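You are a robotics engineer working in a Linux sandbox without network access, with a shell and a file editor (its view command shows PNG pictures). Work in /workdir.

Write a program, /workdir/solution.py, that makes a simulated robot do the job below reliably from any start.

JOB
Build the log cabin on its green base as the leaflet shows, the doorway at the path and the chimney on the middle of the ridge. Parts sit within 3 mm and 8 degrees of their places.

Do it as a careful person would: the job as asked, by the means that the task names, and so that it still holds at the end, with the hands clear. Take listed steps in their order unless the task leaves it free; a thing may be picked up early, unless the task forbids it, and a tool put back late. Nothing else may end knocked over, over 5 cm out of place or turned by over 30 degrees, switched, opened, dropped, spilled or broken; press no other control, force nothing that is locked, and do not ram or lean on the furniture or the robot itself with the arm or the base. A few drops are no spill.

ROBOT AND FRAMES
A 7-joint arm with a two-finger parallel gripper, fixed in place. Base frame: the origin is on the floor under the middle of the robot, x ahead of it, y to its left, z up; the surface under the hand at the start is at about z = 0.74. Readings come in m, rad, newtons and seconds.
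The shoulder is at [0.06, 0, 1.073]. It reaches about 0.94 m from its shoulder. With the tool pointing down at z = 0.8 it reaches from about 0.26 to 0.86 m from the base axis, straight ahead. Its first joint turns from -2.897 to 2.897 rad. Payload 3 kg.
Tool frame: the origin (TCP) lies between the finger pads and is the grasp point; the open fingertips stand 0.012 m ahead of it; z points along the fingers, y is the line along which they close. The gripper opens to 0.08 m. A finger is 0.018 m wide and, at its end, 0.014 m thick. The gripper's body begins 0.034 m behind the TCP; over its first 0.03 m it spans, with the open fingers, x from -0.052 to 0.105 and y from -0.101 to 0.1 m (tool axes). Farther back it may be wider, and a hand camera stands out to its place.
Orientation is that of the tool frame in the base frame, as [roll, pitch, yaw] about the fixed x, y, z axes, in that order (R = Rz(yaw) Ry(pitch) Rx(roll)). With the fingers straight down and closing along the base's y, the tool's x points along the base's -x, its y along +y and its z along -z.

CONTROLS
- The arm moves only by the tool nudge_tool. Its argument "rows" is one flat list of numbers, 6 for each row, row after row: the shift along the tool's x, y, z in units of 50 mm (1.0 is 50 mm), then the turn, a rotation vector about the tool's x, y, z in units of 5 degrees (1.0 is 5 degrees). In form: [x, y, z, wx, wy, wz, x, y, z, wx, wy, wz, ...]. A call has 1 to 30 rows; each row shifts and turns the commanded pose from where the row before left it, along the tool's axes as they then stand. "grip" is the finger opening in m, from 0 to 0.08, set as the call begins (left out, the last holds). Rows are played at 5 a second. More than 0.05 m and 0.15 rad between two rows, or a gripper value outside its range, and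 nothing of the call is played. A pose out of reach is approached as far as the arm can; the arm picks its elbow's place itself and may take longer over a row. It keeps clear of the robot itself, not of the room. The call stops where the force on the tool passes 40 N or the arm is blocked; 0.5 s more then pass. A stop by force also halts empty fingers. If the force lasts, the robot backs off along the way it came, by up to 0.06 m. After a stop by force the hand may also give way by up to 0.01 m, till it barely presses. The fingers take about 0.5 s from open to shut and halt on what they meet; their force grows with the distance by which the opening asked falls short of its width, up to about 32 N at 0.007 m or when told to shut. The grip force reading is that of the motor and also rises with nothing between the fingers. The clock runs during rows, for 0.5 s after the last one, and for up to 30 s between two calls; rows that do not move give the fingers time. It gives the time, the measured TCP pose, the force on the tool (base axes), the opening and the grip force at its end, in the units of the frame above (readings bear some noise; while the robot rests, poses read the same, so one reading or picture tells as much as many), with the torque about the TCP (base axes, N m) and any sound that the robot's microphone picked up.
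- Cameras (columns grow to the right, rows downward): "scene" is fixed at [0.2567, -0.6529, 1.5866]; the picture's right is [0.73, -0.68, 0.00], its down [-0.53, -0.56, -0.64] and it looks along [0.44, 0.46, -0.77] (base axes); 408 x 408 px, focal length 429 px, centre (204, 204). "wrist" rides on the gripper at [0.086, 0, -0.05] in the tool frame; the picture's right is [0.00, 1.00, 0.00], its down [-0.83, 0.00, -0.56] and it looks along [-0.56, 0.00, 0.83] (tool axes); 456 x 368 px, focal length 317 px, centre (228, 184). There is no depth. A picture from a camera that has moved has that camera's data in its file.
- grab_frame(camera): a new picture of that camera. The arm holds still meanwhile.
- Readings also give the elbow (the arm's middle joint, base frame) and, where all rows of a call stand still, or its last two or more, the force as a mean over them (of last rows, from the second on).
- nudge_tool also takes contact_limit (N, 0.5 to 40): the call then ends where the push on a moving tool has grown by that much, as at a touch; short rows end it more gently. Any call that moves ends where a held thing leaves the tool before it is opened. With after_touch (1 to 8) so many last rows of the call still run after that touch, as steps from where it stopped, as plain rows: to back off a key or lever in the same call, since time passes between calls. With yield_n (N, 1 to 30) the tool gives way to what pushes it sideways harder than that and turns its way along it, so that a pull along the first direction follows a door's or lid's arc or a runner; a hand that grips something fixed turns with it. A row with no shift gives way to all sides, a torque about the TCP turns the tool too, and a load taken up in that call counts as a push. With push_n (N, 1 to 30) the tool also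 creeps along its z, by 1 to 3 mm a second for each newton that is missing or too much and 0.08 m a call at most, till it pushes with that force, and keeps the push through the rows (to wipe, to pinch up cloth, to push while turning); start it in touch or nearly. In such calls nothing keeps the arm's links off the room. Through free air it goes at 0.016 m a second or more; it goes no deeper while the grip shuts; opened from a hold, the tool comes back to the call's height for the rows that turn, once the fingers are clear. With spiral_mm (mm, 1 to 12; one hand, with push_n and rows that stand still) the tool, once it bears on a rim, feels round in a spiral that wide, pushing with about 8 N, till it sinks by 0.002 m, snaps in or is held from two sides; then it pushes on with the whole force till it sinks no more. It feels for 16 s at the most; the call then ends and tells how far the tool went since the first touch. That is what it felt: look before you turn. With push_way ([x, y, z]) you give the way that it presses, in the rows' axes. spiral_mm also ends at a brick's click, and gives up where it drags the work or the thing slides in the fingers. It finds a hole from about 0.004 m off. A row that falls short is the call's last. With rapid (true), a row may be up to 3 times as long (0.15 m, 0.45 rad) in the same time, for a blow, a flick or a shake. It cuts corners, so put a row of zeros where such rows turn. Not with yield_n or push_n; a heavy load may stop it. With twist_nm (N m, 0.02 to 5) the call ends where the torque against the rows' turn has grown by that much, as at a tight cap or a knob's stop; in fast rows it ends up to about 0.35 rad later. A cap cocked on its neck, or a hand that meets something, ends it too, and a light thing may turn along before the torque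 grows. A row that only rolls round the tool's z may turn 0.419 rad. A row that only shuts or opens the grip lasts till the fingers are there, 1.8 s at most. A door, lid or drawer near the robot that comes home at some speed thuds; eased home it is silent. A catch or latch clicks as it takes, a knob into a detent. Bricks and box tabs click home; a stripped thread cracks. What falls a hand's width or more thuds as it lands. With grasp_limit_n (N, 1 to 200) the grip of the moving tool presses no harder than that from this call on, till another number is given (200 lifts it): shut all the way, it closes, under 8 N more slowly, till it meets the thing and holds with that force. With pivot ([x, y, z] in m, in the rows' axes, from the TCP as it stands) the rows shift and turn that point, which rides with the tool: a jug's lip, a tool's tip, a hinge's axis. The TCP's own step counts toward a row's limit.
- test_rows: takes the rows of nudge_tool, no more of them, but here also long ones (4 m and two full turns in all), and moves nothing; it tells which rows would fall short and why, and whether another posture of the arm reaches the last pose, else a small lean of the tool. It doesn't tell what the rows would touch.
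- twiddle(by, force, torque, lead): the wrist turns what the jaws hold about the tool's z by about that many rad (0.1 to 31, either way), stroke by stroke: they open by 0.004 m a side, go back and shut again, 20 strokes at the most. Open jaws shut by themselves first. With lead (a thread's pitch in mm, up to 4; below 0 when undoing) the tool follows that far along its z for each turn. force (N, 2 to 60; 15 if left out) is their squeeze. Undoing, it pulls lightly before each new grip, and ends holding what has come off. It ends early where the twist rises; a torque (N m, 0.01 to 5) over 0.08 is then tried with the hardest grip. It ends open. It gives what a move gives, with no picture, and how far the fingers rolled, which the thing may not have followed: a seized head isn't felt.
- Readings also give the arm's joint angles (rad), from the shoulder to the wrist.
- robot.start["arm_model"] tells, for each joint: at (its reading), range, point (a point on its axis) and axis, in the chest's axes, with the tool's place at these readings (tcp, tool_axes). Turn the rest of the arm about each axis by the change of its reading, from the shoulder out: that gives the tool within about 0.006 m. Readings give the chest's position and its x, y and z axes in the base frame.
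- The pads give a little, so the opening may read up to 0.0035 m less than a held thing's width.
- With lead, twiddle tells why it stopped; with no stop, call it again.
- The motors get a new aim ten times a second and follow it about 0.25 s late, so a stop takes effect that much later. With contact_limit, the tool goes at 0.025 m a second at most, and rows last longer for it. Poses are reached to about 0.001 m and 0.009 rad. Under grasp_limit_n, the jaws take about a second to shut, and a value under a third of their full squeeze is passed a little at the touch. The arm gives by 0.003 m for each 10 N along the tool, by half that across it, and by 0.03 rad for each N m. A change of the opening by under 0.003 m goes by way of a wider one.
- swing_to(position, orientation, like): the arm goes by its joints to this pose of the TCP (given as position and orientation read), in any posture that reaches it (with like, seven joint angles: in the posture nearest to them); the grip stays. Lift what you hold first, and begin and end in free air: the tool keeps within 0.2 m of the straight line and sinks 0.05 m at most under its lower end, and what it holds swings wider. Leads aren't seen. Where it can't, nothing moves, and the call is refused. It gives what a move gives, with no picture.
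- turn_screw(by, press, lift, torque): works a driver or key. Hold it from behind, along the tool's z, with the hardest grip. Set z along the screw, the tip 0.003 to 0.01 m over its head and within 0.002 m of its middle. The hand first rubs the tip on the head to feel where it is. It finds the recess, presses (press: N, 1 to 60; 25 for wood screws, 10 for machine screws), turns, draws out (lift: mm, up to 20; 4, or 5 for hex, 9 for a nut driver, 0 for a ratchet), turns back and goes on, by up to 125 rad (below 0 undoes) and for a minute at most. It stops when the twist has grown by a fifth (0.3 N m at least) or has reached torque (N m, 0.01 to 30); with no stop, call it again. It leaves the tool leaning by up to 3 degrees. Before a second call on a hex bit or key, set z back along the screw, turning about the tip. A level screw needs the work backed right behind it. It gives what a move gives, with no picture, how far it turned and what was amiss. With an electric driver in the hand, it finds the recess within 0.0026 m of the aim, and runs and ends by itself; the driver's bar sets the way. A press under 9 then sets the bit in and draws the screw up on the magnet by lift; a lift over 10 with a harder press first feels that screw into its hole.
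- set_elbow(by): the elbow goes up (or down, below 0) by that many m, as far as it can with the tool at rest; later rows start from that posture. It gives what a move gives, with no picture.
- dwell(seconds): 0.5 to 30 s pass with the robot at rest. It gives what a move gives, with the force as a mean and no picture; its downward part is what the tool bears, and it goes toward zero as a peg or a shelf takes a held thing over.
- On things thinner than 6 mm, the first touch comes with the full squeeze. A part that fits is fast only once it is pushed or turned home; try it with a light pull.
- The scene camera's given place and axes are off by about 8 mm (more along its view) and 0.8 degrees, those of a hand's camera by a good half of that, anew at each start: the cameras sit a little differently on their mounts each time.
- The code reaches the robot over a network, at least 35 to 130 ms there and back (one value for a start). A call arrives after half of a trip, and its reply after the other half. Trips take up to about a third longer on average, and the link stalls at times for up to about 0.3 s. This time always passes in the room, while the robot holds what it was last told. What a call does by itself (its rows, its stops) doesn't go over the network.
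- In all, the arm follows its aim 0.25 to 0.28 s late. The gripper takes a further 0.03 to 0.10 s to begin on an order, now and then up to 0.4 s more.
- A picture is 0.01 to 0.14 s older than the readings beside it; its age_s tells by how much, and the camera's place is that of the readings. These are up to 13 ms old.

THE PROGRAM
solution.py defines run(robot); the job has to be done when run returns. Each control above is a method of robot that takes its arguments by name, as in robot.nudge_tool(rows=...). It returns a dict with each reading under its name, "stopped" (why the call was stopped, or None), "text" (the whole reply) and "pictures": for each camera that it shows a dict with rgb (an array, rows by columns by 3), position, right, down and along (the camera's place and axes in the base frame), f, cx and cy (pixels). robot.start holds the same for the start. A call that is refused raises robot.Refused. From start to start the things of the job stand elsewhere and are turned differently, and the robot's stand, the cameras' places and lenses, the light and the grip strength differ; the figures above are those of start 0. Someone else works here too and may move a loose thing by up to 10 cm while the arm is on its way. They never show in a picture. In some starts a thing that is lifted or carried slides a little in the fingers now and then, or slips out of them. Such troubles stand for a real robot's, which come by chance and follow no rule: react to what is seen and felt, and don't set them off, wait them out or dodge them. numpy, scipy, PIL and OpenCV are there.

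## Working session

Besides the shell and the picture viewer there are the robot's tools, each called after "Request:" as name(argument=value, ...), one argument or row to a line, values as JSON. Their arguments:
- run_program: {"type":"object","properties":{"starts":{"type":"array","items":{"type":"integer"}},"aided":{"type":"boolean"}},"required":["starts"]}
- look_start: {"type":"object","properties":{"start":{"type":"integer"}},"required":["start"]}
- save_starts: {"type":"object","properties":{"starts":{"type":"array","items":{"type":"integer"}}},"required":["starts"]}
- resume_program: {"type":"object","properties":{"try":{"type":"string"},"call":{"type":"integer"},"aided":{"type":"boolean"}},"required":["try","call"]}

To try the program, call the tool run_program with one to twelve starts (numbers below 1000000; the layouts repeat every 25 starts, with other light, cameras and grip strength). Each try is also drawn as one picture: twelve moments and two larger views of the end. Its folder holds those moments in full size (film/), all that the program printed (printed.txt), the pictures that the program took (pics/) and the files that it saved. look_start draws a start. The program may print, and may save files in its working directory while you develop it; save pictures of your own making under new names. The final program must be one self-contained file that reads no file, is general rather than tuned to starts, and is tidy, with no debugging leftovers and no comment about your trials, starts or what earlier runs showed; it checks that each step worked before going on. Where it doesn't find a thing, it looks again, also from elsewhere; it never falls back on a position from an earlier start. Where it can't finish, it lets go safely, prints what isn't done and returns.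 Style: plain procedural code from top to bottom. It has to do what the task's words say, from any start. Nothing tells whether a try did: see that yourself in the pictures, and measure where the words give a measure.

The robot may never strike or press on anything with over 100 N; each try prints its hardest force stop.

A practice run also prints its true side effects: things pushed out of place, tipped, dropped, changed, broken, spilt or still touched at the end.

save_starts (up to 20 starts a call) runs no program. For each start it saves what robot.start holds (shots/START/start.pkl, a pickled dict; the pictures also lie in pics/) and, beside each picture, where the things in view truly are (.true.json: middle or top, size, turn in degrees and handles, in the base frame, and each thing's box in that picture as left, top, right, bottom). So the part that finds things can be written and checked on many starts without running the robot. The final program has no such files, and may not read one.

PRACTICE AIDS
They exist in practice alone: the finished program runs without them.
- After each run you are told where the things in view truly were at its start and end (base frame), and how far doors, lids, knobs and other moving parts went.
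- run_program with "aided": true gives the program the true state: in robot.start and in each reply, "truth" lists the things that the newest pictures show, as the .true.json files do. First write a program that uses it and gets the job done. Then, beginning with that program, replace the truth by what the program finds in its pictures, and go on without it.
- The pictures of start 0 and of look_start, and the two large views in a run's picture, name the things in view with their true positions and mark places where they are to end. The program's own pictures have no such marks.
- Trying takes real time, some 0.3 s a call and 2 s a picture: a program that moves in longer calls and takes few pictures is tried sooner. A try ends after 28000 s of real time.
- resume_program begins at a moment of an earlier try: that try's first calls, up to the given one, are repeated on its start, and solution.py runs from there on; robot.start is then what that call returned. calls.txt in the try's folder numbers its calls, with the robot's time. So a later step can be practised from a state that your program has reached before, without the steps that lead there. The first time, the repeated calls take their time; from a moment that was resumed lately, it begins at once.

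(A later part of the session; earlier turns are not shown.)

```bash
cd /workdir && cat src/10_kit.py src/20_arm.py src/30_see.py
```

```text
"""Builds the toy log cabin on its green base, in the order of the leaflet.

Parts are found by fitting their outlines to pictures of the hand camera.
Poses are 4 x 4 matrices. Shapes are given in mm, everything else in m and rad.
"""
from itertools import compress, product

import cv2
import numpy as np
from scipy.ndimage import distance_transform_edt
from scipy.optimize import linprog
from scipy.sparse.csgraph import dijkstra
from scipy.spatial import KDTree
from scipy.spatial.transform import Rotation

MM = 0.001
DEG = np.pi / 180


# ---------------------------------------------------------------- geometry

def shift(x=0.0, y=0.0, z=0.0):
    pose = np.eye(4)
    pose[:3, 3] = x, y, z
    return pose


def turn(x=0.0, y=0.0, z=0.0):
    pose = np.eye(4)
    pose[:3, :3] = cv2.Rodrigues(np.array([x, y, z], float))[0]
    return pose


def inverse(pose):
    back = np.eye(4)
    back[:3, :3] = pose[:3, :3].T
    back[:3, 3] = -pose[:3, 3] @ pose[:3, :3]
    return back


def apply(pose, points):
    return np.asarray(points) @ pose[:3, :3].T + pose[:3, 3]


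def stepped(pose, step):
    """The pose after a shift and a turn (six numbers) in its own axes."""
    return pose @ shift(*step[:3]) @ turn(*step[3:])


def step_between(first, second):
    relative = inverse(first) @ second
    return np.r_[relative[:3, 3], Rotation.from_matrix(relative[:3, :3]).as_rotvec()]


def gap_between(first, second):
    """Distance and angle between two poses."""
    step = step_between(first, second)
    return np.linalg.norm(step[:3]), np.linalg.norm(step[3:])


def heading(vector):
    return np.arctan2(vector[1], vector[0])


def wrap(angle, middle=0.0):
    return (angle - middle + np.pi) % (2 * np.pi) - np.pi + middle


def ramp(value, low, high):
    return np.clip((value - low) / (high - low), 0, 1)


def grid(*axes):
    return np.stack(np.meshgrid(*axes, indexing="ij"), -1).reshape(-1, len(axes))


def prism(polygon, axis, low, high, colour=None):
    """A convex solid: a polygon drawn out along one axis."""
    polygon = np.array(polygon, float)
    if cv2.contourArea(polygon.astype(np.float32), True) < 0:
        polygon = polygon[::-1]
    sides = np.roll(polygon, -1, 0) - polygon
    normals = np.insert(np.c_[sides[:, 1], -sides[:, 0]], axis, 0, 1)
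    normals /= np.linalg.norm(normals, axis=1)[:, None]
    near, far = (np.insert(polygon, axis, end, 1) * MM for end in (low, high))
    along = np.eye(3)[axis]
    edges = []
    for i in range(len(polygon)):
        edges += [(near[i], far[i], normals[i - 1], normals[i]),
                  (near[i - 1], near[i], normals[i - 1], -along),
                  (far[i - 1], far[i], normals[i - 1], along)]
    planes = np.vstack([np.c_[normals, (normals * near).sum(1)],
                        np.r_[-along, -low * MM], np.r_[along, high * MM]])
    return {"planes": planes, "edges": np.array(edges), "corners": np.vstack([near, far]),
            "colour": colour}


def box(x0, x1, y0, y1, z0, z1, colour=None):
    return prism([(y0, z0), (y1, z0), (y1, z1), (y0, z1)], 0, min(x0, x1), max(x0, x1), colour)


def outside(solid, points):
    """How far points lie outside a solid (below zero: inside)."""
    return (points @ solid["planes"][:, :3].T - solid["planes"][:, 3]).max(1)


def first_hit(solids, eye, points):
    """Where the rays from the eye meet the solids; 1 is at the points themselves."""
    first = np.full(len(points), np.inf)
    for solid in solids:
        normals, offsets = solid["planes"][:, :3], solid["planes"][:, 3]
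        slope = normals @ (points - eye).T + 1e-15
        meet = (offsets - normals @ eye)[:, None] / slope
        enter = np.where(slope < 0, meet, 0).max(0)
        leave = np.where(slope > 0, meet, np.inf).min(0)
        first = np.where(enter < leave, np.minimum(first, enter), first)
    return first


# ---------------------------------------------------------------- the kit

COURSE = 9.7        # rise from one layer of logs to the next
HALF_LONG = 71      # from the cabin's middle to an end wall
HALF_WIDE = 40      # from the cabin's middle to a side wall
LAWN = 24           # height of the base
BOARD = 8.8         # height of the boards that the parts are laid out on
APEX = 42.6         # height of a gable
EAVE = 58.4         # from a gable's middle to the lip that holds the roof
RIDGE = 101.9       # from the lawn to where the undersides of the roof meet
SLOPE = 30.4 * DEG


def rounded(half, bottom, top, radius):
    """Cross-section of a log."""
    centres = [(half - radius, top - radius), (radius - half, top - radius),
               (radius - half, bottom + radius), (half - radius, bottom + radius)]
    return np.array([(y + radius * np.cos(a), z + radius * np.sin(a))
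                     for k, (y, z) in enumerate(centres)
                     for a in (k + np.linspace(0, 1, 4)) * np.pi / 2])


def log_solids(half, notches, y=0, sill=False):
    section = rounded(7.2, -9.55, 9.55, 2.8)
    if sill:
        section = np.vstack([section[:8], [(-7.2, 0), (7.2, 0)]])
    cuts = [0.5 - half] + [x + side for x in notches for side in (-8.5, 8.5)] + [half - 0.5]
    thick = [prism(section + (y, 0), 0, a, b, "wood") for a, b in zip(cuts[::2], cuts[1::2])]
    return thick + [box(a, b, y - 7.2, y + 7.2, 0 if sill else -4.5, 4.5, "wood")
                    for a, b in zip(cuts[1::2], cuts[2::2])]


def gable_solids():
    def top(x):
        return x, APEX - abs(x) * np.tan(SLOPE)

    wing = [[(31.8, 4.7), (48.4, 4.7), top(48.4), top(31.8)],
            [(48.4, 0), (EAVE, 0), top(EAVE), top(48.4)],
            [(EAVE, 0), (65.8, 0), (65.8, 9.5), (60.4, 12.6), top(EAVE)]]
    polygons = [[(-31.8, 0), (31.8, 0), top(31.8), top(0), top(-31.8)]]
    polygons += [np.array(polygon) * (side, 1) for polygon in wing for side in (-1, 1)]
    return [prism(np.array(polygon) - (0, APEX / 2), 1, -7.1, 7.1, "red") for polygon in polygons]


def make_shape(solids, hull, flips):
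    """Solids with points along their edges, a coarser hull, and the half turns that keep them alike."""
    samples, colours = [], []
    for solid in solids:
        for start, end, normal_a, normal_b in solid["edges"]:
            length = np.linalg.norm(end - start)
            count = int(np.clip(round(length / (2 * MM)), 1, 8 + length / (6 * MM)))
            points = start + (end - start) * (np.arange(count)[:, None] + 0.5) / count
            for other in solids:
                if other is not solid:
                    points = points[outside(other, points) > (0.1 * MM if other["colour"] == solid["colour"] else -0.1 * MM)]
            samples += [(point, (end - start) / length, normal_a, normal_b) for point in points]
            colours += [solid["colour"]] * len(points)
    corners = np.vstack([solid["corners"] for solid in hull])
    return {"solids": solids, "hull": hull, "samples": np.array(samples),
            "colours": np.array(colours), "corners": corners,
            "radius": np.linalg.norm(corners, axis=1).max(),
            "alike": [np.eye(4)] + [turn(*np.pi * np.eye(3)[axis]) for axis in flips]}


def log_shape(half, notches):
    return make_shape(log_solids(half, notches), [box(-half, half, -7, 7, -9.5, 9.5)], (0, 1, 2))


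# Each part has its origin in the middle, x along its length (the chimney: along its groove)
# and z up. The base has it on the lawn under the cabin's middle, with the path towards -x,
# the leaflet in the middle of its foot, with x pointing away from the reader, and the
# workbench that stands to the right of the table has it on the table's edge.
SHAPES = {
    "side log": log_shape(90, (-HALF_LONG, HALF_LONG)),
    "end log": log_shape(59, (-HALF_WIDE, HALF_WIDE)),
    "door log": log_shape(21, (0,)),
    "gable": make_shape(
        gable_solids(),
        [prism([(-66, -21.3), (66, -21.3), (66, -10), (0, 21.3), (-66, -10)], 1, -7, 7)], (2,)),
    "roof panel": make_shape(
        [box(-101.7, 101.7, -32.3, 32.3, -5.5, -1.5, "green"),
         prism(rounded(6.4, -1.5, 11.6, 2.9), 0, -94.6, 94.6, "wood"),
         box(50, 61, -17.5, 17.5, -11.5, -5.5, "wood"),
         box(-61, -50, -17.5, 17.5, -11.5, -5.5, "wood")],
        [box(-102, 102, -32.5, 32.5, -5.5, -1.5), box(-95, 95, -6.5, 6.5, -1.5, 11.5),
         box(50, 61, -17.5, 17.5, -11.5, -5.5), box(-61, -50, -17.5, 17.5, -11.5, -5.5)], (2,)),
    "chimney": make_shape(
        [box(-13.4, 13.4, -15.1, 15.1, 16.7, 21.5, "grey")]
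        + [prism([(0, -13.4), (y, -21.5), (y, 16.7), (0, 16.7)], 0, -11.9, 11.9, "grey")
           for y in (-13.9, 13.9)],
        [box(-13.5, 13.5, -15.2, 15.2, 16.7, 21.5), box(-12, 12, -14, 14, -21.5, 16.7)], (2,)),
    "base": make_shape(
        [box(-149, 119.2, -84.2, 84.2, -LAWN, 0, "lawn"), box(-148.5, -79, -17, 17, -1, 0.2, "path")]
        + log_solids(90, (-HALF_LONG, HALF_LONG), -HALF_WIDE, sill=True)
        + log_solids(90, (-HALF_LONG, HALF_LONG), HALF_WIDE, sill=True),
        [box(-150, 120, -85, 85, -LAWN, 0), box(-90, 90, -47, -33, 0, 9.5),
         box(-90, 90, 33, 47, 0, 9.5)], ()),
    "leaflet": make_shape(
        [prism([(0, 0), (2, 0), (150, 259), (148, 260)], 1, -210, 210, "paper")],
        [prism([(0, 0), (190, 0), (152, 260), (148, 260)], 1, -210, 210)], ()),
    "site": make_shape([], [box(-92, 92, -62, 62, 0, 150)], ()),
    "workbench": make_shape([], [box(-900, 400, -600, -2, -20, 136), box(-900, 400, -600, -50, 0, 700)], ()),
}

# The ways in which a part may lie, the upright one first.
UPRIGHT, ON_SIDE, ON_END, OVERTURNED = np.eye(4), turn(x=np.pi / 2), turn(y=np.pi / 2), turn(x=np.pi)
LIES = {
    "side log": [UPRIGHT, ON_SIDE],
    "end log": [UPRIGHT, ON_SIDE],
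    "door log": [UPRIGHT, ON_SIDE, ON_END],
    "gable": [turn(x=angle * DEG) for angle in (0, 35, -35, 60, -60, 90, -90)],
    "roof panel": [turn(x=angle * DEG) for angle in (0, 145, -145, 180)],
    "chimney": [UPRIGHT, OVERTURNED, turn(x=88 * DEG), turn(y=88 * DEG)],
}


def make_thing(kind, pose):
    return {"kind": kind, "shape": SHAPES[kind], "pose": pose, "doubted": False}


def others(things, ignore):
    return [thing for thing in things if thing is not ignore]


def hulls(things):
    return [(thing["shape"]["hull"], thing["pose"]) for thing in things]


def building_steps():
    """The leaflet's steps: each part with its pose on the base."""
    def across(x, y, z):
        return shift(x * MM, y * MM, z * MM) @ turn(z=np.pi / 2)

    steps = []
    for layer in (1, 3, 5):
        z = layer * COURSE
        if layer < 5:
            steps += [("door log", across(-HALF_LONG, y, z)) for y in (-HALF_WIDE, HALF_WIDE)]
        else:
            steps += [("end log", across(-HALF_LONG, 0, z))]
        steps += [("end log", across(HALF_LONG, 0, z))]
        steps += [("side log", shift(0, y * MM, (z + COURSE) * MM)) for y in (-HALF_WIDE, HALF_WIDE)]
    steps += [("gable", across(x, 0, 6 * COURSE + APEX / 2)) for x in (HALF_LONG, -HALF_LONG)]
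    ridge = shift(z=RIDGE * MM)
    down_slope = EAVE / np.cos(SLOPE) - 32.3
    steps += [("roof panel", ridge @ turn(x=-side * SLOPE) @ shift(0, side * down_slope * MM, 5.5 * MM))
              for side in (1, -1)]
    return steps + [("chimney", ridge @ shift(z=(4 / np.cos(SLOPE) + 13.4) * MM))]


STEPS = building_steps()
# ---------------------------------------------------------------- the arm

UPPER_ARM, FOREARM, WRIST_OFFSET, HAND_LENGTH = 0.327, 0.393, 0.088, 0.207
DOWN = np.diag([-1.0, 1.0, -1.0, 1.0])
TIP = 12 * MM       # from the grasp point to the fingertips
WIDE_OPEN = 0.08
HALF_TABLE = 0.58   # the room's origin is on the table's middle line, as far back as the leaflet's foot
SAG = 25 * MM       # room for a carried part to slide down and tip in the fingers


def hand_body_points():
    """Points on the palm, the cameras and the wrist, in the tool frame."""
    palm = [(x, y, min(-34, 11 - abs(y) / 2)) for x in (-20, 0, 20) for y in np.linspace(-101, 101, 21)]
    flanks = grid((-30, 30), np.linspace(-103, 103, 9), (-60, -85, -112))
    camera = [(x, y, z) for x, z in ((35, -34), (52, -34), (70, -36), (88, -44), (106, -59), (106, -88))
              for y in (-16, 0, 16)]
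    bracket = [(x, y, z) for x, z in ((-36, -36), (-53, -45), (-53, -70)) for y in (-36, -18, 0, 18, 36)]
    wrist = [(55 * np.cos(a), 55 * np.sin(a), z)
             for a in np.arange(12) * np.pi / 6 for z in (-130, -180, -230, -290)]
    return np.vstack([palm, flanks, camera, bracket, wrist]) * MM


HAND_BODY = hand_body_points()
FINGER_GRID = grid((-9, -3, 3, 9), (0, 0.5, 1), (12, 6, 0, -10, -22)) * (MM, 1, MM)


def finger_points(opening):
    points = FINGER_GRID.copy()
    points[:, 1] = opening / 2 + points[:, 1] * (14 * MM + 0.26 * (TIP - points[:, 2]))
    return np.vstack([points, points * (1, -1, 1)])


def finger_solids(opening):
    """The fingers, a little enlarged, for masking them out of pictures."""
    inner = opening / MM / 2 - 0.8
    section = np.array([(inner, 13.5), (inner + 16, 13.5), (inner + 22, -6), (inner + 40, -40), (inner, -40)])
    return [prism(section * (side, 1), 0, -11.5, 11.5) for side in (-1, 1)]


def tool_pose(reading):
    pose = shift(*reading["position"])
    pose[:3, :3] = Rotation.from_euler("xyz", reading["orientation"]).as_matrix()
    return pose


def arm_posture(world, poses):
    """For one tool pose or many: the distance from shoulder to wrist, the hand's turn away from the arm's plane,
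    its lean away from the robot, and its bend down from the forearm."""
    x, y, z, place = (poses[..., :3, k] for k in range(4))
    arm = place - HAND_LENGTH * z - world["shoulder"]
    out = arm - (arm * z).sum(-1, keepdims=True) * z
    wrist = arm - WRIST_OFFSET * out / np.linalg.norm(out, axis=-1, keepdims=True)
    stretch = np.linalg.norm(wrist, axis=-1)
    twist = wrap(np.arctan2(-(out * y).sum(-1), -(out * x).sum(-1)), 45 * DEG)
    outward = np.arcsin(np.clip((z * place)[..., :2].sum(-1) / np.linalg.norm(place[..., :2], axis=-1), -1, 1))
    corner = np.arccos(np.minimum((stretch ** 2 + FOREARM ** 2 - UPPER_ARM ** 2) / (2 * stretch * FOREARM), 1))
    return stretch, twist, outward, 78 * DEG + np.arcsin(wrist[..., 2] / stretch) - corner - outward


def reachable(world, poses):
    stretch, twist, outward, bend = arm_posture(world, poses)
    return (stretch > 0.235) & (stretch < 0.708) & (abs(twist - 45 * DEG) < 149 * DEG) & (outward > -0.58) & (bend > -0.45)


def clearance(world, points, ignore=None):
    """Least distance from points to the table, the walls and the things around."""
    least = points[:, 2].min() - world["table"]
    in_room = apply(inverse(world["room"]), points)
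    least = min(least, HALF_TABLE - 0.03 - in_room[:, 1].max(), 0.2 - in_room[:, 0].max())
    low, high = points.min(0), points.max(0)
    for thing in [world["workbench"], world["leaflet"], world["base"]] + world["boards"] + world["loose"] + world["built"]:
        shape = thing["shape"]
        corners = apply(thing["pose"], shape["corners"])
        if thing is not ignore and max((corners.min(0) - high).max(), (low - corners.max(0)).max()) < least:
< truncated lines 345-506 >
...green, green over blue and brightness, all as logarithms."""
    logs = cv2.GaussianBlur(np.log(rgb.astype(np.float32) + 4), (0, 0), 0.8)
    return logs[..., 0] - logs[..., 1], logs[..., 1] - logs[..., 2], logs.mean(2)


def colour_cast(pictures):
    """The tint of the grey things in these pictures."""
    red, yellow, light = np.hstack([np.reshape(chroma(rgb), (3, -1))[:, ::7] for rgb in pictures])
    tints = np.c_[red, yellow][(light > 3.8) & (light < 5.3)]
    cast = np.array([0.0, 0.06])
    for radius in (0.2, 0.12, 0.06):
        near = tints[np.linalg.norm(tints - cast, axis=1) < radius]
        if len(near):
            cast = np.median(near, axis=0)
    return cast


def colour_maps(rgb, cast):
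    """For each colour of the kit, how well each pixel matches it (0 to 1)."""
    red, yellow, light = chroma(rgb)
    vivid = np.interp(light, (2.3, 2.9, 3.5, 4.0, 4.6, 5.05, 5.4), (0.6, 0.85, 1.1, 1.05, 0.9, 0.66, 0.42))
    faded = np.interp(light, (5.0, 5.55), (1, 0.3))
    red, yellow = (red - cast[0] * faded) / vivid, (yellow - cast[1] * faded) / vivid
    hue = np.arctan2(yellow, red) / DEG
    strength = np.hypot(red, yellow)
    lawn = ramp(strength, 0.25, 0.42) * ramp(hue, 92, 101) * ramp(hue, 128, 120)
    grey = ramp(strength, 0.24, 0.14)
    dark = ramp(light, 3.45, 2.75)
    maps = {"wood": ramp(red + 0.13 * dark, 0.33, 0.5) * np.maximum(ramp(hue, 20, 30) * ramp(red, 0.95, 0.8), ramp(light, 3.4, 3.1)),
            "red": ramp(red, 0.45, 0.8) * ramp(hue, 32, 24),
            "green": ramp(-red, 0.25, 0.5) * ramp(abs(hue), 118, 128),
            "board": ramp(red, 0.1, 0.16) * ramp(red, 0.4, 0.32) * ramp(yellow, 0.42, 0.34),
            "bare": ramp(red - 0.25 * ramp(yellow, 0.3, 0.5), -0.06, -0.02) * ramp(light, 2.9, 3.1) * ramp(light, 5.44, 5.4),
            "lawn": lawn, "path": 1 - lawn, "grey": grey, "paper": grey}
    return {name: image.astype(np.float16) for name, image in maps.items()}


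def make_view(picture, cast):
    camera = shift(*picture["position"])
    axes = np.c_[picture["right"], picture["down"], picture["along"]]
    camera[:3, :3] = Rotation.from_matrix(axes).as_matrix()
    rgb = np.asarray(picture["rgb"])
    smooth = cv2.GaussianBlur(rgb.astype(np.float32), (0, 0), 0.6)
    light = np.log(smooth.mean(2) + 15)
    return {"rgb": rgb, "smooth": smooth, "light": light, "maps": colour_maps(rgb, cast),
            "slopes": np.dstack([cv2.Sobel(light, -1, 1, 0), cv2.Sobel(light, -1, 0, 1)]) / 8,
            "nominal": camera, "camera": camera, "f": picture["f"],
            "centre": np.array([picture["cx"], picture["cy"]]) - 0.5, "fingers": []}


def snap(world):
    """A picture of the hand camera, with the camera's true place."""
    view = make_view(world["robot"].grab_frame(camera="wrist")["pictures"]["wrist"], world["cast"])
    view["camera"] = view["nominal"] @ world["mount"]
    view["tool"] = world["tool"]
    view["fingers"] = [(finger_solids(world["reading"]["gripper_width"]), world["tool"])]
    return view


def project(view, points):
    local = apply(inverse(view["camera"]), points)
    return local[:, :2] / np.maximum(local[:, 2:], MM) * view["f"] + view["centre"]


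def unproject(view, pixels, height):
    """The points at this height that the pixels show."""
    rays = np.c_[(pixels - view["centre"]) / view["f"], np.ones(len(pixels))] @ view["camera"][:3, :3].T
    eye = view["camera"][:3, 3]
    return eye + rays * (height - eye[2]) / np.minimum(rays[:, 2:], -0.01)


def pick_pixels(image, pixels):
    """Image values at a table (rows by columns by 2) of pixels."""
    return cv2.remap(np.float32(image), np.float32(pixels), None, cv2.INTER_LINEAR, borderMode=cv2.BORDER_REPLICATE)


def in_sight(view, points, hiders=()):
    """Which points are in the picture and not behind the fingers or the hiders (solids, pose)."""
    pixels = project(view, points)
    seen = (pixels > 3).all(1) & (pixels < np.array(view["rgb"].shape[1::-1]) - 4).all(1)
    for solids, pose in view["fingers"] + list(hiders):
        back = inverse(pose)
        seen[seen] = first_hit(solids, apply(back, view["camera"][:3, 3]), apply(back, points[seen])) > 0.997
    return seen


def unexplained(view, hiders):
    """A mask of the pixels that show none of the hiders."""
    mask = np.ones(view["rgb"].shape[:2], np.uint8)
    for solids, pose in hiders:
        for solid in solids:
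            pixels = np.clip(project(view, apply(pose, solid["corners"])), -30000, 30000)
            cv2.fillConvexPoly(mask, cv2.convexHull(np.round(pixels).astype(np.int32)), 0)
    return cv2.erode(mask, np.ones((5, 5)))


def viewpoint(world, target, distance, yaw, tilt):
    """The free tool pose nearest to one from which the camera looks at the target as asked."""
    lens = world["lens"]
    slant = np.arccos(lens[2, 2])
    choices = grid(np.arange(-180, 180, 15) * DEG, np.arange(4, 62, 6) * DEG, (1, 1.25, 1.6, 2.2))
    costs = abs(choices[:, 0]) / (30 * DEG) + abs(choices[:, 1] - tilt) / (15 * DEG) + 4 * choices[:, 2]
    for swing, lean, farther in choices[np.argsort(costs)]:
        pose = turn(z=yaw + swing) @ turn(y=slant - lean) @ DOWN
        pose = shift(*target - apply(pose @ lens, (0, 0, distance * farther))) @ pose
        if reachable(world, pose) and clearance(world, apply(pose, hand_points(world, WIDE_OPEN))) > 25 * MM:
            return pose
    return None


def look(world, target, distance, yaw, tilt):
    """A picture of the target, looking along yaw and tilted from straight down."""
    pose = viewpoint(world, target, distance, yaw, tilt)
    if pose is not None:
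        travel(world, pose, grip=WIDE_OPEN)
    return snap(world)


# ---------------------------------------------------------------- fitting outlines

def outline(shape, pose, view, hiders=()):
    """The shape's edge samples that the view shows: indices, pixels, normals, and which are on its rim."""
    points, tangents, normals_a, normals_b = shape["samples"].transpose(1, 0, 2)
    eye = apply(inverse(pose), view["camera"][:3, 3])
    facing_a, facing_b = (((eye - points) * normals).sum(1) > 0 for normals in (normals_a, normals_b))
    crease = facing_a & facing_b & ((normals_a * normals_b).sum(1) < 0.6)
    outward = normals_a + normals_b
    index = np.nonzero((facing_a != facing_b) | crease)[0]
    index = index[first_hit(shape["solids"], eye, points[index] + 0.1 * MM * outward[index]) > 0.995]
    index = index[in_sight(view, apply(pose, points[index]), hiders)]
    pixels = project(view, apply(pose, points[index]))
    along = project(view, apply(pose, points[index] + 0.1 * MM * tangents[index])) - pixels
    away = project(view, apply(pose, points[index] + 0.1 * MM * outward[index])) - pixels
    normals = along[:, ::-1] * (1, -1) / (np.linalg.norm(along, axis=1)[:, None] + 1e-12)
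    normals *= np.where((normals * away).sum(1) < 0, -1, 1)[:, None]
    sideways = normals @ (inverse(pose) @ view["camera"])[:3, :2].T
    beyond = points[index] + sideways * np.linalg.norm(points[index] - eye, axis=1)[:, None] * 1.2 / view["f"]
    rim = np.zeros(len(index), bool)
    for colour in set(shape["colours"][index]):
        own = shape["colours"][index] == colour
        rim[own] = np.isinf(first_hit([s for s in shape["solids"] if s["colour"] == colour], eye, beyond[own]))
    return index, pixels, normals, rim


def find_edges(shape, pose, view, reach, hiders=()):
    """For each sample of the outline, the likeliest edge within reach (in pixels; close up, in half millimetres)."""
    index, pixels, normals, rim = outline(shape, pose, view, hiders)
    if reach > 4:
        index, pixels, normals, rim = index[rim], pixels[rim], normals[rim], rim[rim]
    if len(index) == 0:
        return None
    distances = np.linalg.norm(apply(pose, shape["samples"][index, 0]) - view["camera"][:3, 3], axis=1)
    strides = normals * np.maximum(0.5 * MM * view["f"] / distances, 1)[:, None]
    offsets = np.arange(-reach - 2.5, reach + 2.6, 0.5)
    lines = pixels[:, None] + strides[:, None] * offsets[:, None]
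    beside = strides[:, None, ::-1] * (1, -1)
    shade = sum(pick_pixels(view["smooth"], lines + k * beside) for k in (-1, 0, 1)) / 3
    match = np.zeros(lines.shape[:2])
    for colour in set(shape["colours"][index]):
        own = shape["colours"][index] == colour
        match[own] = pick_pixels(view["maps"][colour], lines[own])
    jump = np.linalg.norm(shade[:, 5:-3] - shade[:, 3:-5], axis=2)
    before, here, after = jump[:, :-2], jump[:, 1:-1], jump[:, 2:]
    contrast = here / (shade[:, 5:-5].mean(2) + 25)
    inside = np.maximum(match[:, 2:-8], match[:, :-10])
    beyond = np.minimum(match[:, 8:-2], match[:, 10:]) * np.where(shape["colours"][index] == "grey", 0.6, 1)[:, None]
    leaving = np.clip(inside - beyond, 0, 1) * rim[:, None]
    trust = ramp(contrast, 0.015, 0.08) * (0.05 + 0.25 * inside + leaving) * ((here >= before) & (here > after))
    offsets = offsets[5:-5]
    best = np.arange(len(index)), np.argmax(trust * np.sqrt(here) * np.exp(-(offsets / reach) ** 2), 1)
    bend = np.minimum(before - 2 * here + after, -1e-6)[best]
    found = offsets[best[1]] + np.clip(0.25 * (before - after)[best] / bend, -0.25, 0.25)
    return {"points": shape["samples"][index, 0], "pixels": pixels + strides * found[:, None],
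            "normals": normals, "trust": np.minimum(trust[best], 1), "offsets": found, "rim": rim,
            "inside": inside[:, len(offsets) // 2], "contrast": contrast[best], "index": index}


def edge_errors(edges, pose, view):
    """Pixel errors of the edges, and their slopes for steps of the thing and of the camera."""
    relative = inverse(view["camera"]) @ pose
    local = apply(relative, edges["points"])
    flat = local[:, :2] / local[:, 2:]
    errors = ((flat * view["f"] + view["centre"] - edges["pixels"]) * edges["normals"]).sum(1)
    pull = np.c_[edges["normals"], -(flat * edges["normals"]).sum(1)] * view["f"] / local[:, 2:]
    own = pull @ relative[:3, :3]
    return errors, np.c_[own, np.cross(edges["points"], own)], -np.c_[pull, np.cross(local, pull)]


def leeway(x, y, z, about_x, about_y, about_z, axes=np.eye(4)):
    """Stiffness that holds a fit near its guess, given the play (mm, degrees) along these axes."""
    both = np.kron(np.eye(2), axes[:3, :3])
    return both @ np.diag(np.r_[np.array([x, y, z]) * MM, np.array([about_x, about_y, about_z]) * DEG] ** -2.0) @ both.T


def fit(shape, guess, views, reaches, stiffness, hiders=()):
    """The pose near the guess that lays the shape's outline on the edges in the views."""
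    pose = guess
    for reach in reaches:
        found = [(find_edges(shape, pose, view, reach, hiders), view) for view in views]
        for _ in range(3):
            matrix, vector = stiffness.copy(), stiffness @ step_between(guess, pose)
            for edges, view in found:
                if edges:
                    errors, slopes, _ = edge_errors(edges, pose, view)
                    weights = edges["trust"] / (1 + (errors / (0.3 * reach)) ** 2) / reach ** 2
                    matrix += slopes.T @ (slopes * weights[:, None])
                    vector += slopes.T @ (errors * weights)
            pose = stepped(pose, -np.linalg.solve(matrix, vector))
    return pose


def scan(shape, pose, views, steps, hiders=()):
    """The score and the pose of that shift which lays the shape's outline along the most edges."""
    marks = [np.zeros((len(steps), 20))]
    for view in views:
        index, _, normals, _ = outline(shape, pose, view, hiders)
        if len(index):
            points = apply(pose, shape["samples"][index, 0]) + steps[:, None]
            slope = pick_pixels(view["slopes"], project(view, points.reshape(-1, 3)).reshape(len(steps), -1, 2))
            across, along = (abs((slope * way).sum(2)) for way in (normals, normals[:, ::-1] * (1, -1)))
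            marks.append(np.sqrt(ramp(across - 1.5 * along, 0.005, 0.12)))
    scores = np.hstack(marks).mean(1) - 2 * np.linalg.norm(steps, axis=1) ** 2
    return scores.max(), shift(*steps[np.argmax(scores)]) @ pose


def fit_closely(shape, guess, views, reaches, stiffness, hiders=()):
    """A fit that also sorts out the closely spaced edges across the part. Gives its score and pose."""
    pose = fit(shape, guess, views, reaches, stiffness, hiders)
    shifted = scan(shape, pose, views, np.outer(np.linspace(-6, 6, 41) * MM, pose[:3, 0]), hiders)[1]
    poses = [pose, fit(shape, shifted, views, (4, 3, 2), stiffness, hiders)]
    scores = [agreement(shape, pose, views, hiders) for pose in poses]
    return max(scores), poses[np.argmax(scores - np.array([0, 0.02]))]


def fit_mount(world, views, reaches):
    """Fits the base's pose and the camera's seat on the hand to the views, both at once."""
    base = world["base"]
    for reach in reaches:
        found = [(find_edges(SHAPES["base"], base["pose"], view, reach), view) for view in views]
        for _ in range(4):
            level = shift(*base["pose"][:3, 3]) @ turn(z=heading(base["pose"][:3, 0]))
            matrix = np.zeros((12, 12))
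            matrix[:6, :6], matrix[6:, 6:] = leeway(50, 50, 50, 0.01, 0.01, 20), leeway(2, 2, 2, 0.3, 0.3, 0.3)
            vector = matrix @ np.r_[step_between(level, base["pose"]), step_between(np.eye(4), world["mount"])]
            for edges, view in found:
                if edges:
                    errors, *slopes = edge_errors(edges, base["pose"], view)
                    slopes = np.hstack(slopes)
                    weights = edges["trust"] / (1 + (errors / (0.25 * reach)) ** 2)
                    matrix += slopes.T @ (slopes * weights[:, None])
                    vector += slopes.T @ (errors * weights)
            step = -np.linalg.solve(matrix, vector)
            base["pose"], world["mount"] = stepped(base["pose"], step[:6]), stepped(world["mount"], step[6:])
            for view in views:
                view["camera"] = view["nominal"] @ world["mount"]


def agreement(shape, pose, views, hiders=()):
    """How well (0 to 1) the shape fits: its rim has to bound its colour, its outline to lie on edges along each axis."""
    bounding, sharp = np.full((2, 2, 6), [[0], [1e-6]])
    for view in views:
        edges = find_edges(shape, pose, view, 2, hiders)
        if edges:
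            sides = edges["normals"] @ (inverse(pose) @ view["camera"])[:3, :2].T
            shares = np.maximum(np.c_[sides, -sides], 0) ** 4
            close = np.exp(-(edges["offsets"] / 1.3) ** 2)
            bounding += [ramp(edges["trust"], 0.1, 0.6) * close * edges["rim"], edges["rim"]] @ shares
            sharp += [ramp(edges["contrast"], 0.03, 0.1) * np.sqrt(close), np.ones(len(close))] @ shares
    counts = np.sqrt(bounding[1])
    by_colour = (bounding[0] / bounding[1]) @ counts / max(counts.sum(), 8)
    marks, weights = sharp[:, :3] + sharp[:, 3:]
    by_edges = np.min((marks + 0.7) / (weights + 1))
    return min(by_colour, np.sqrt(by_colour * by_edges))
```

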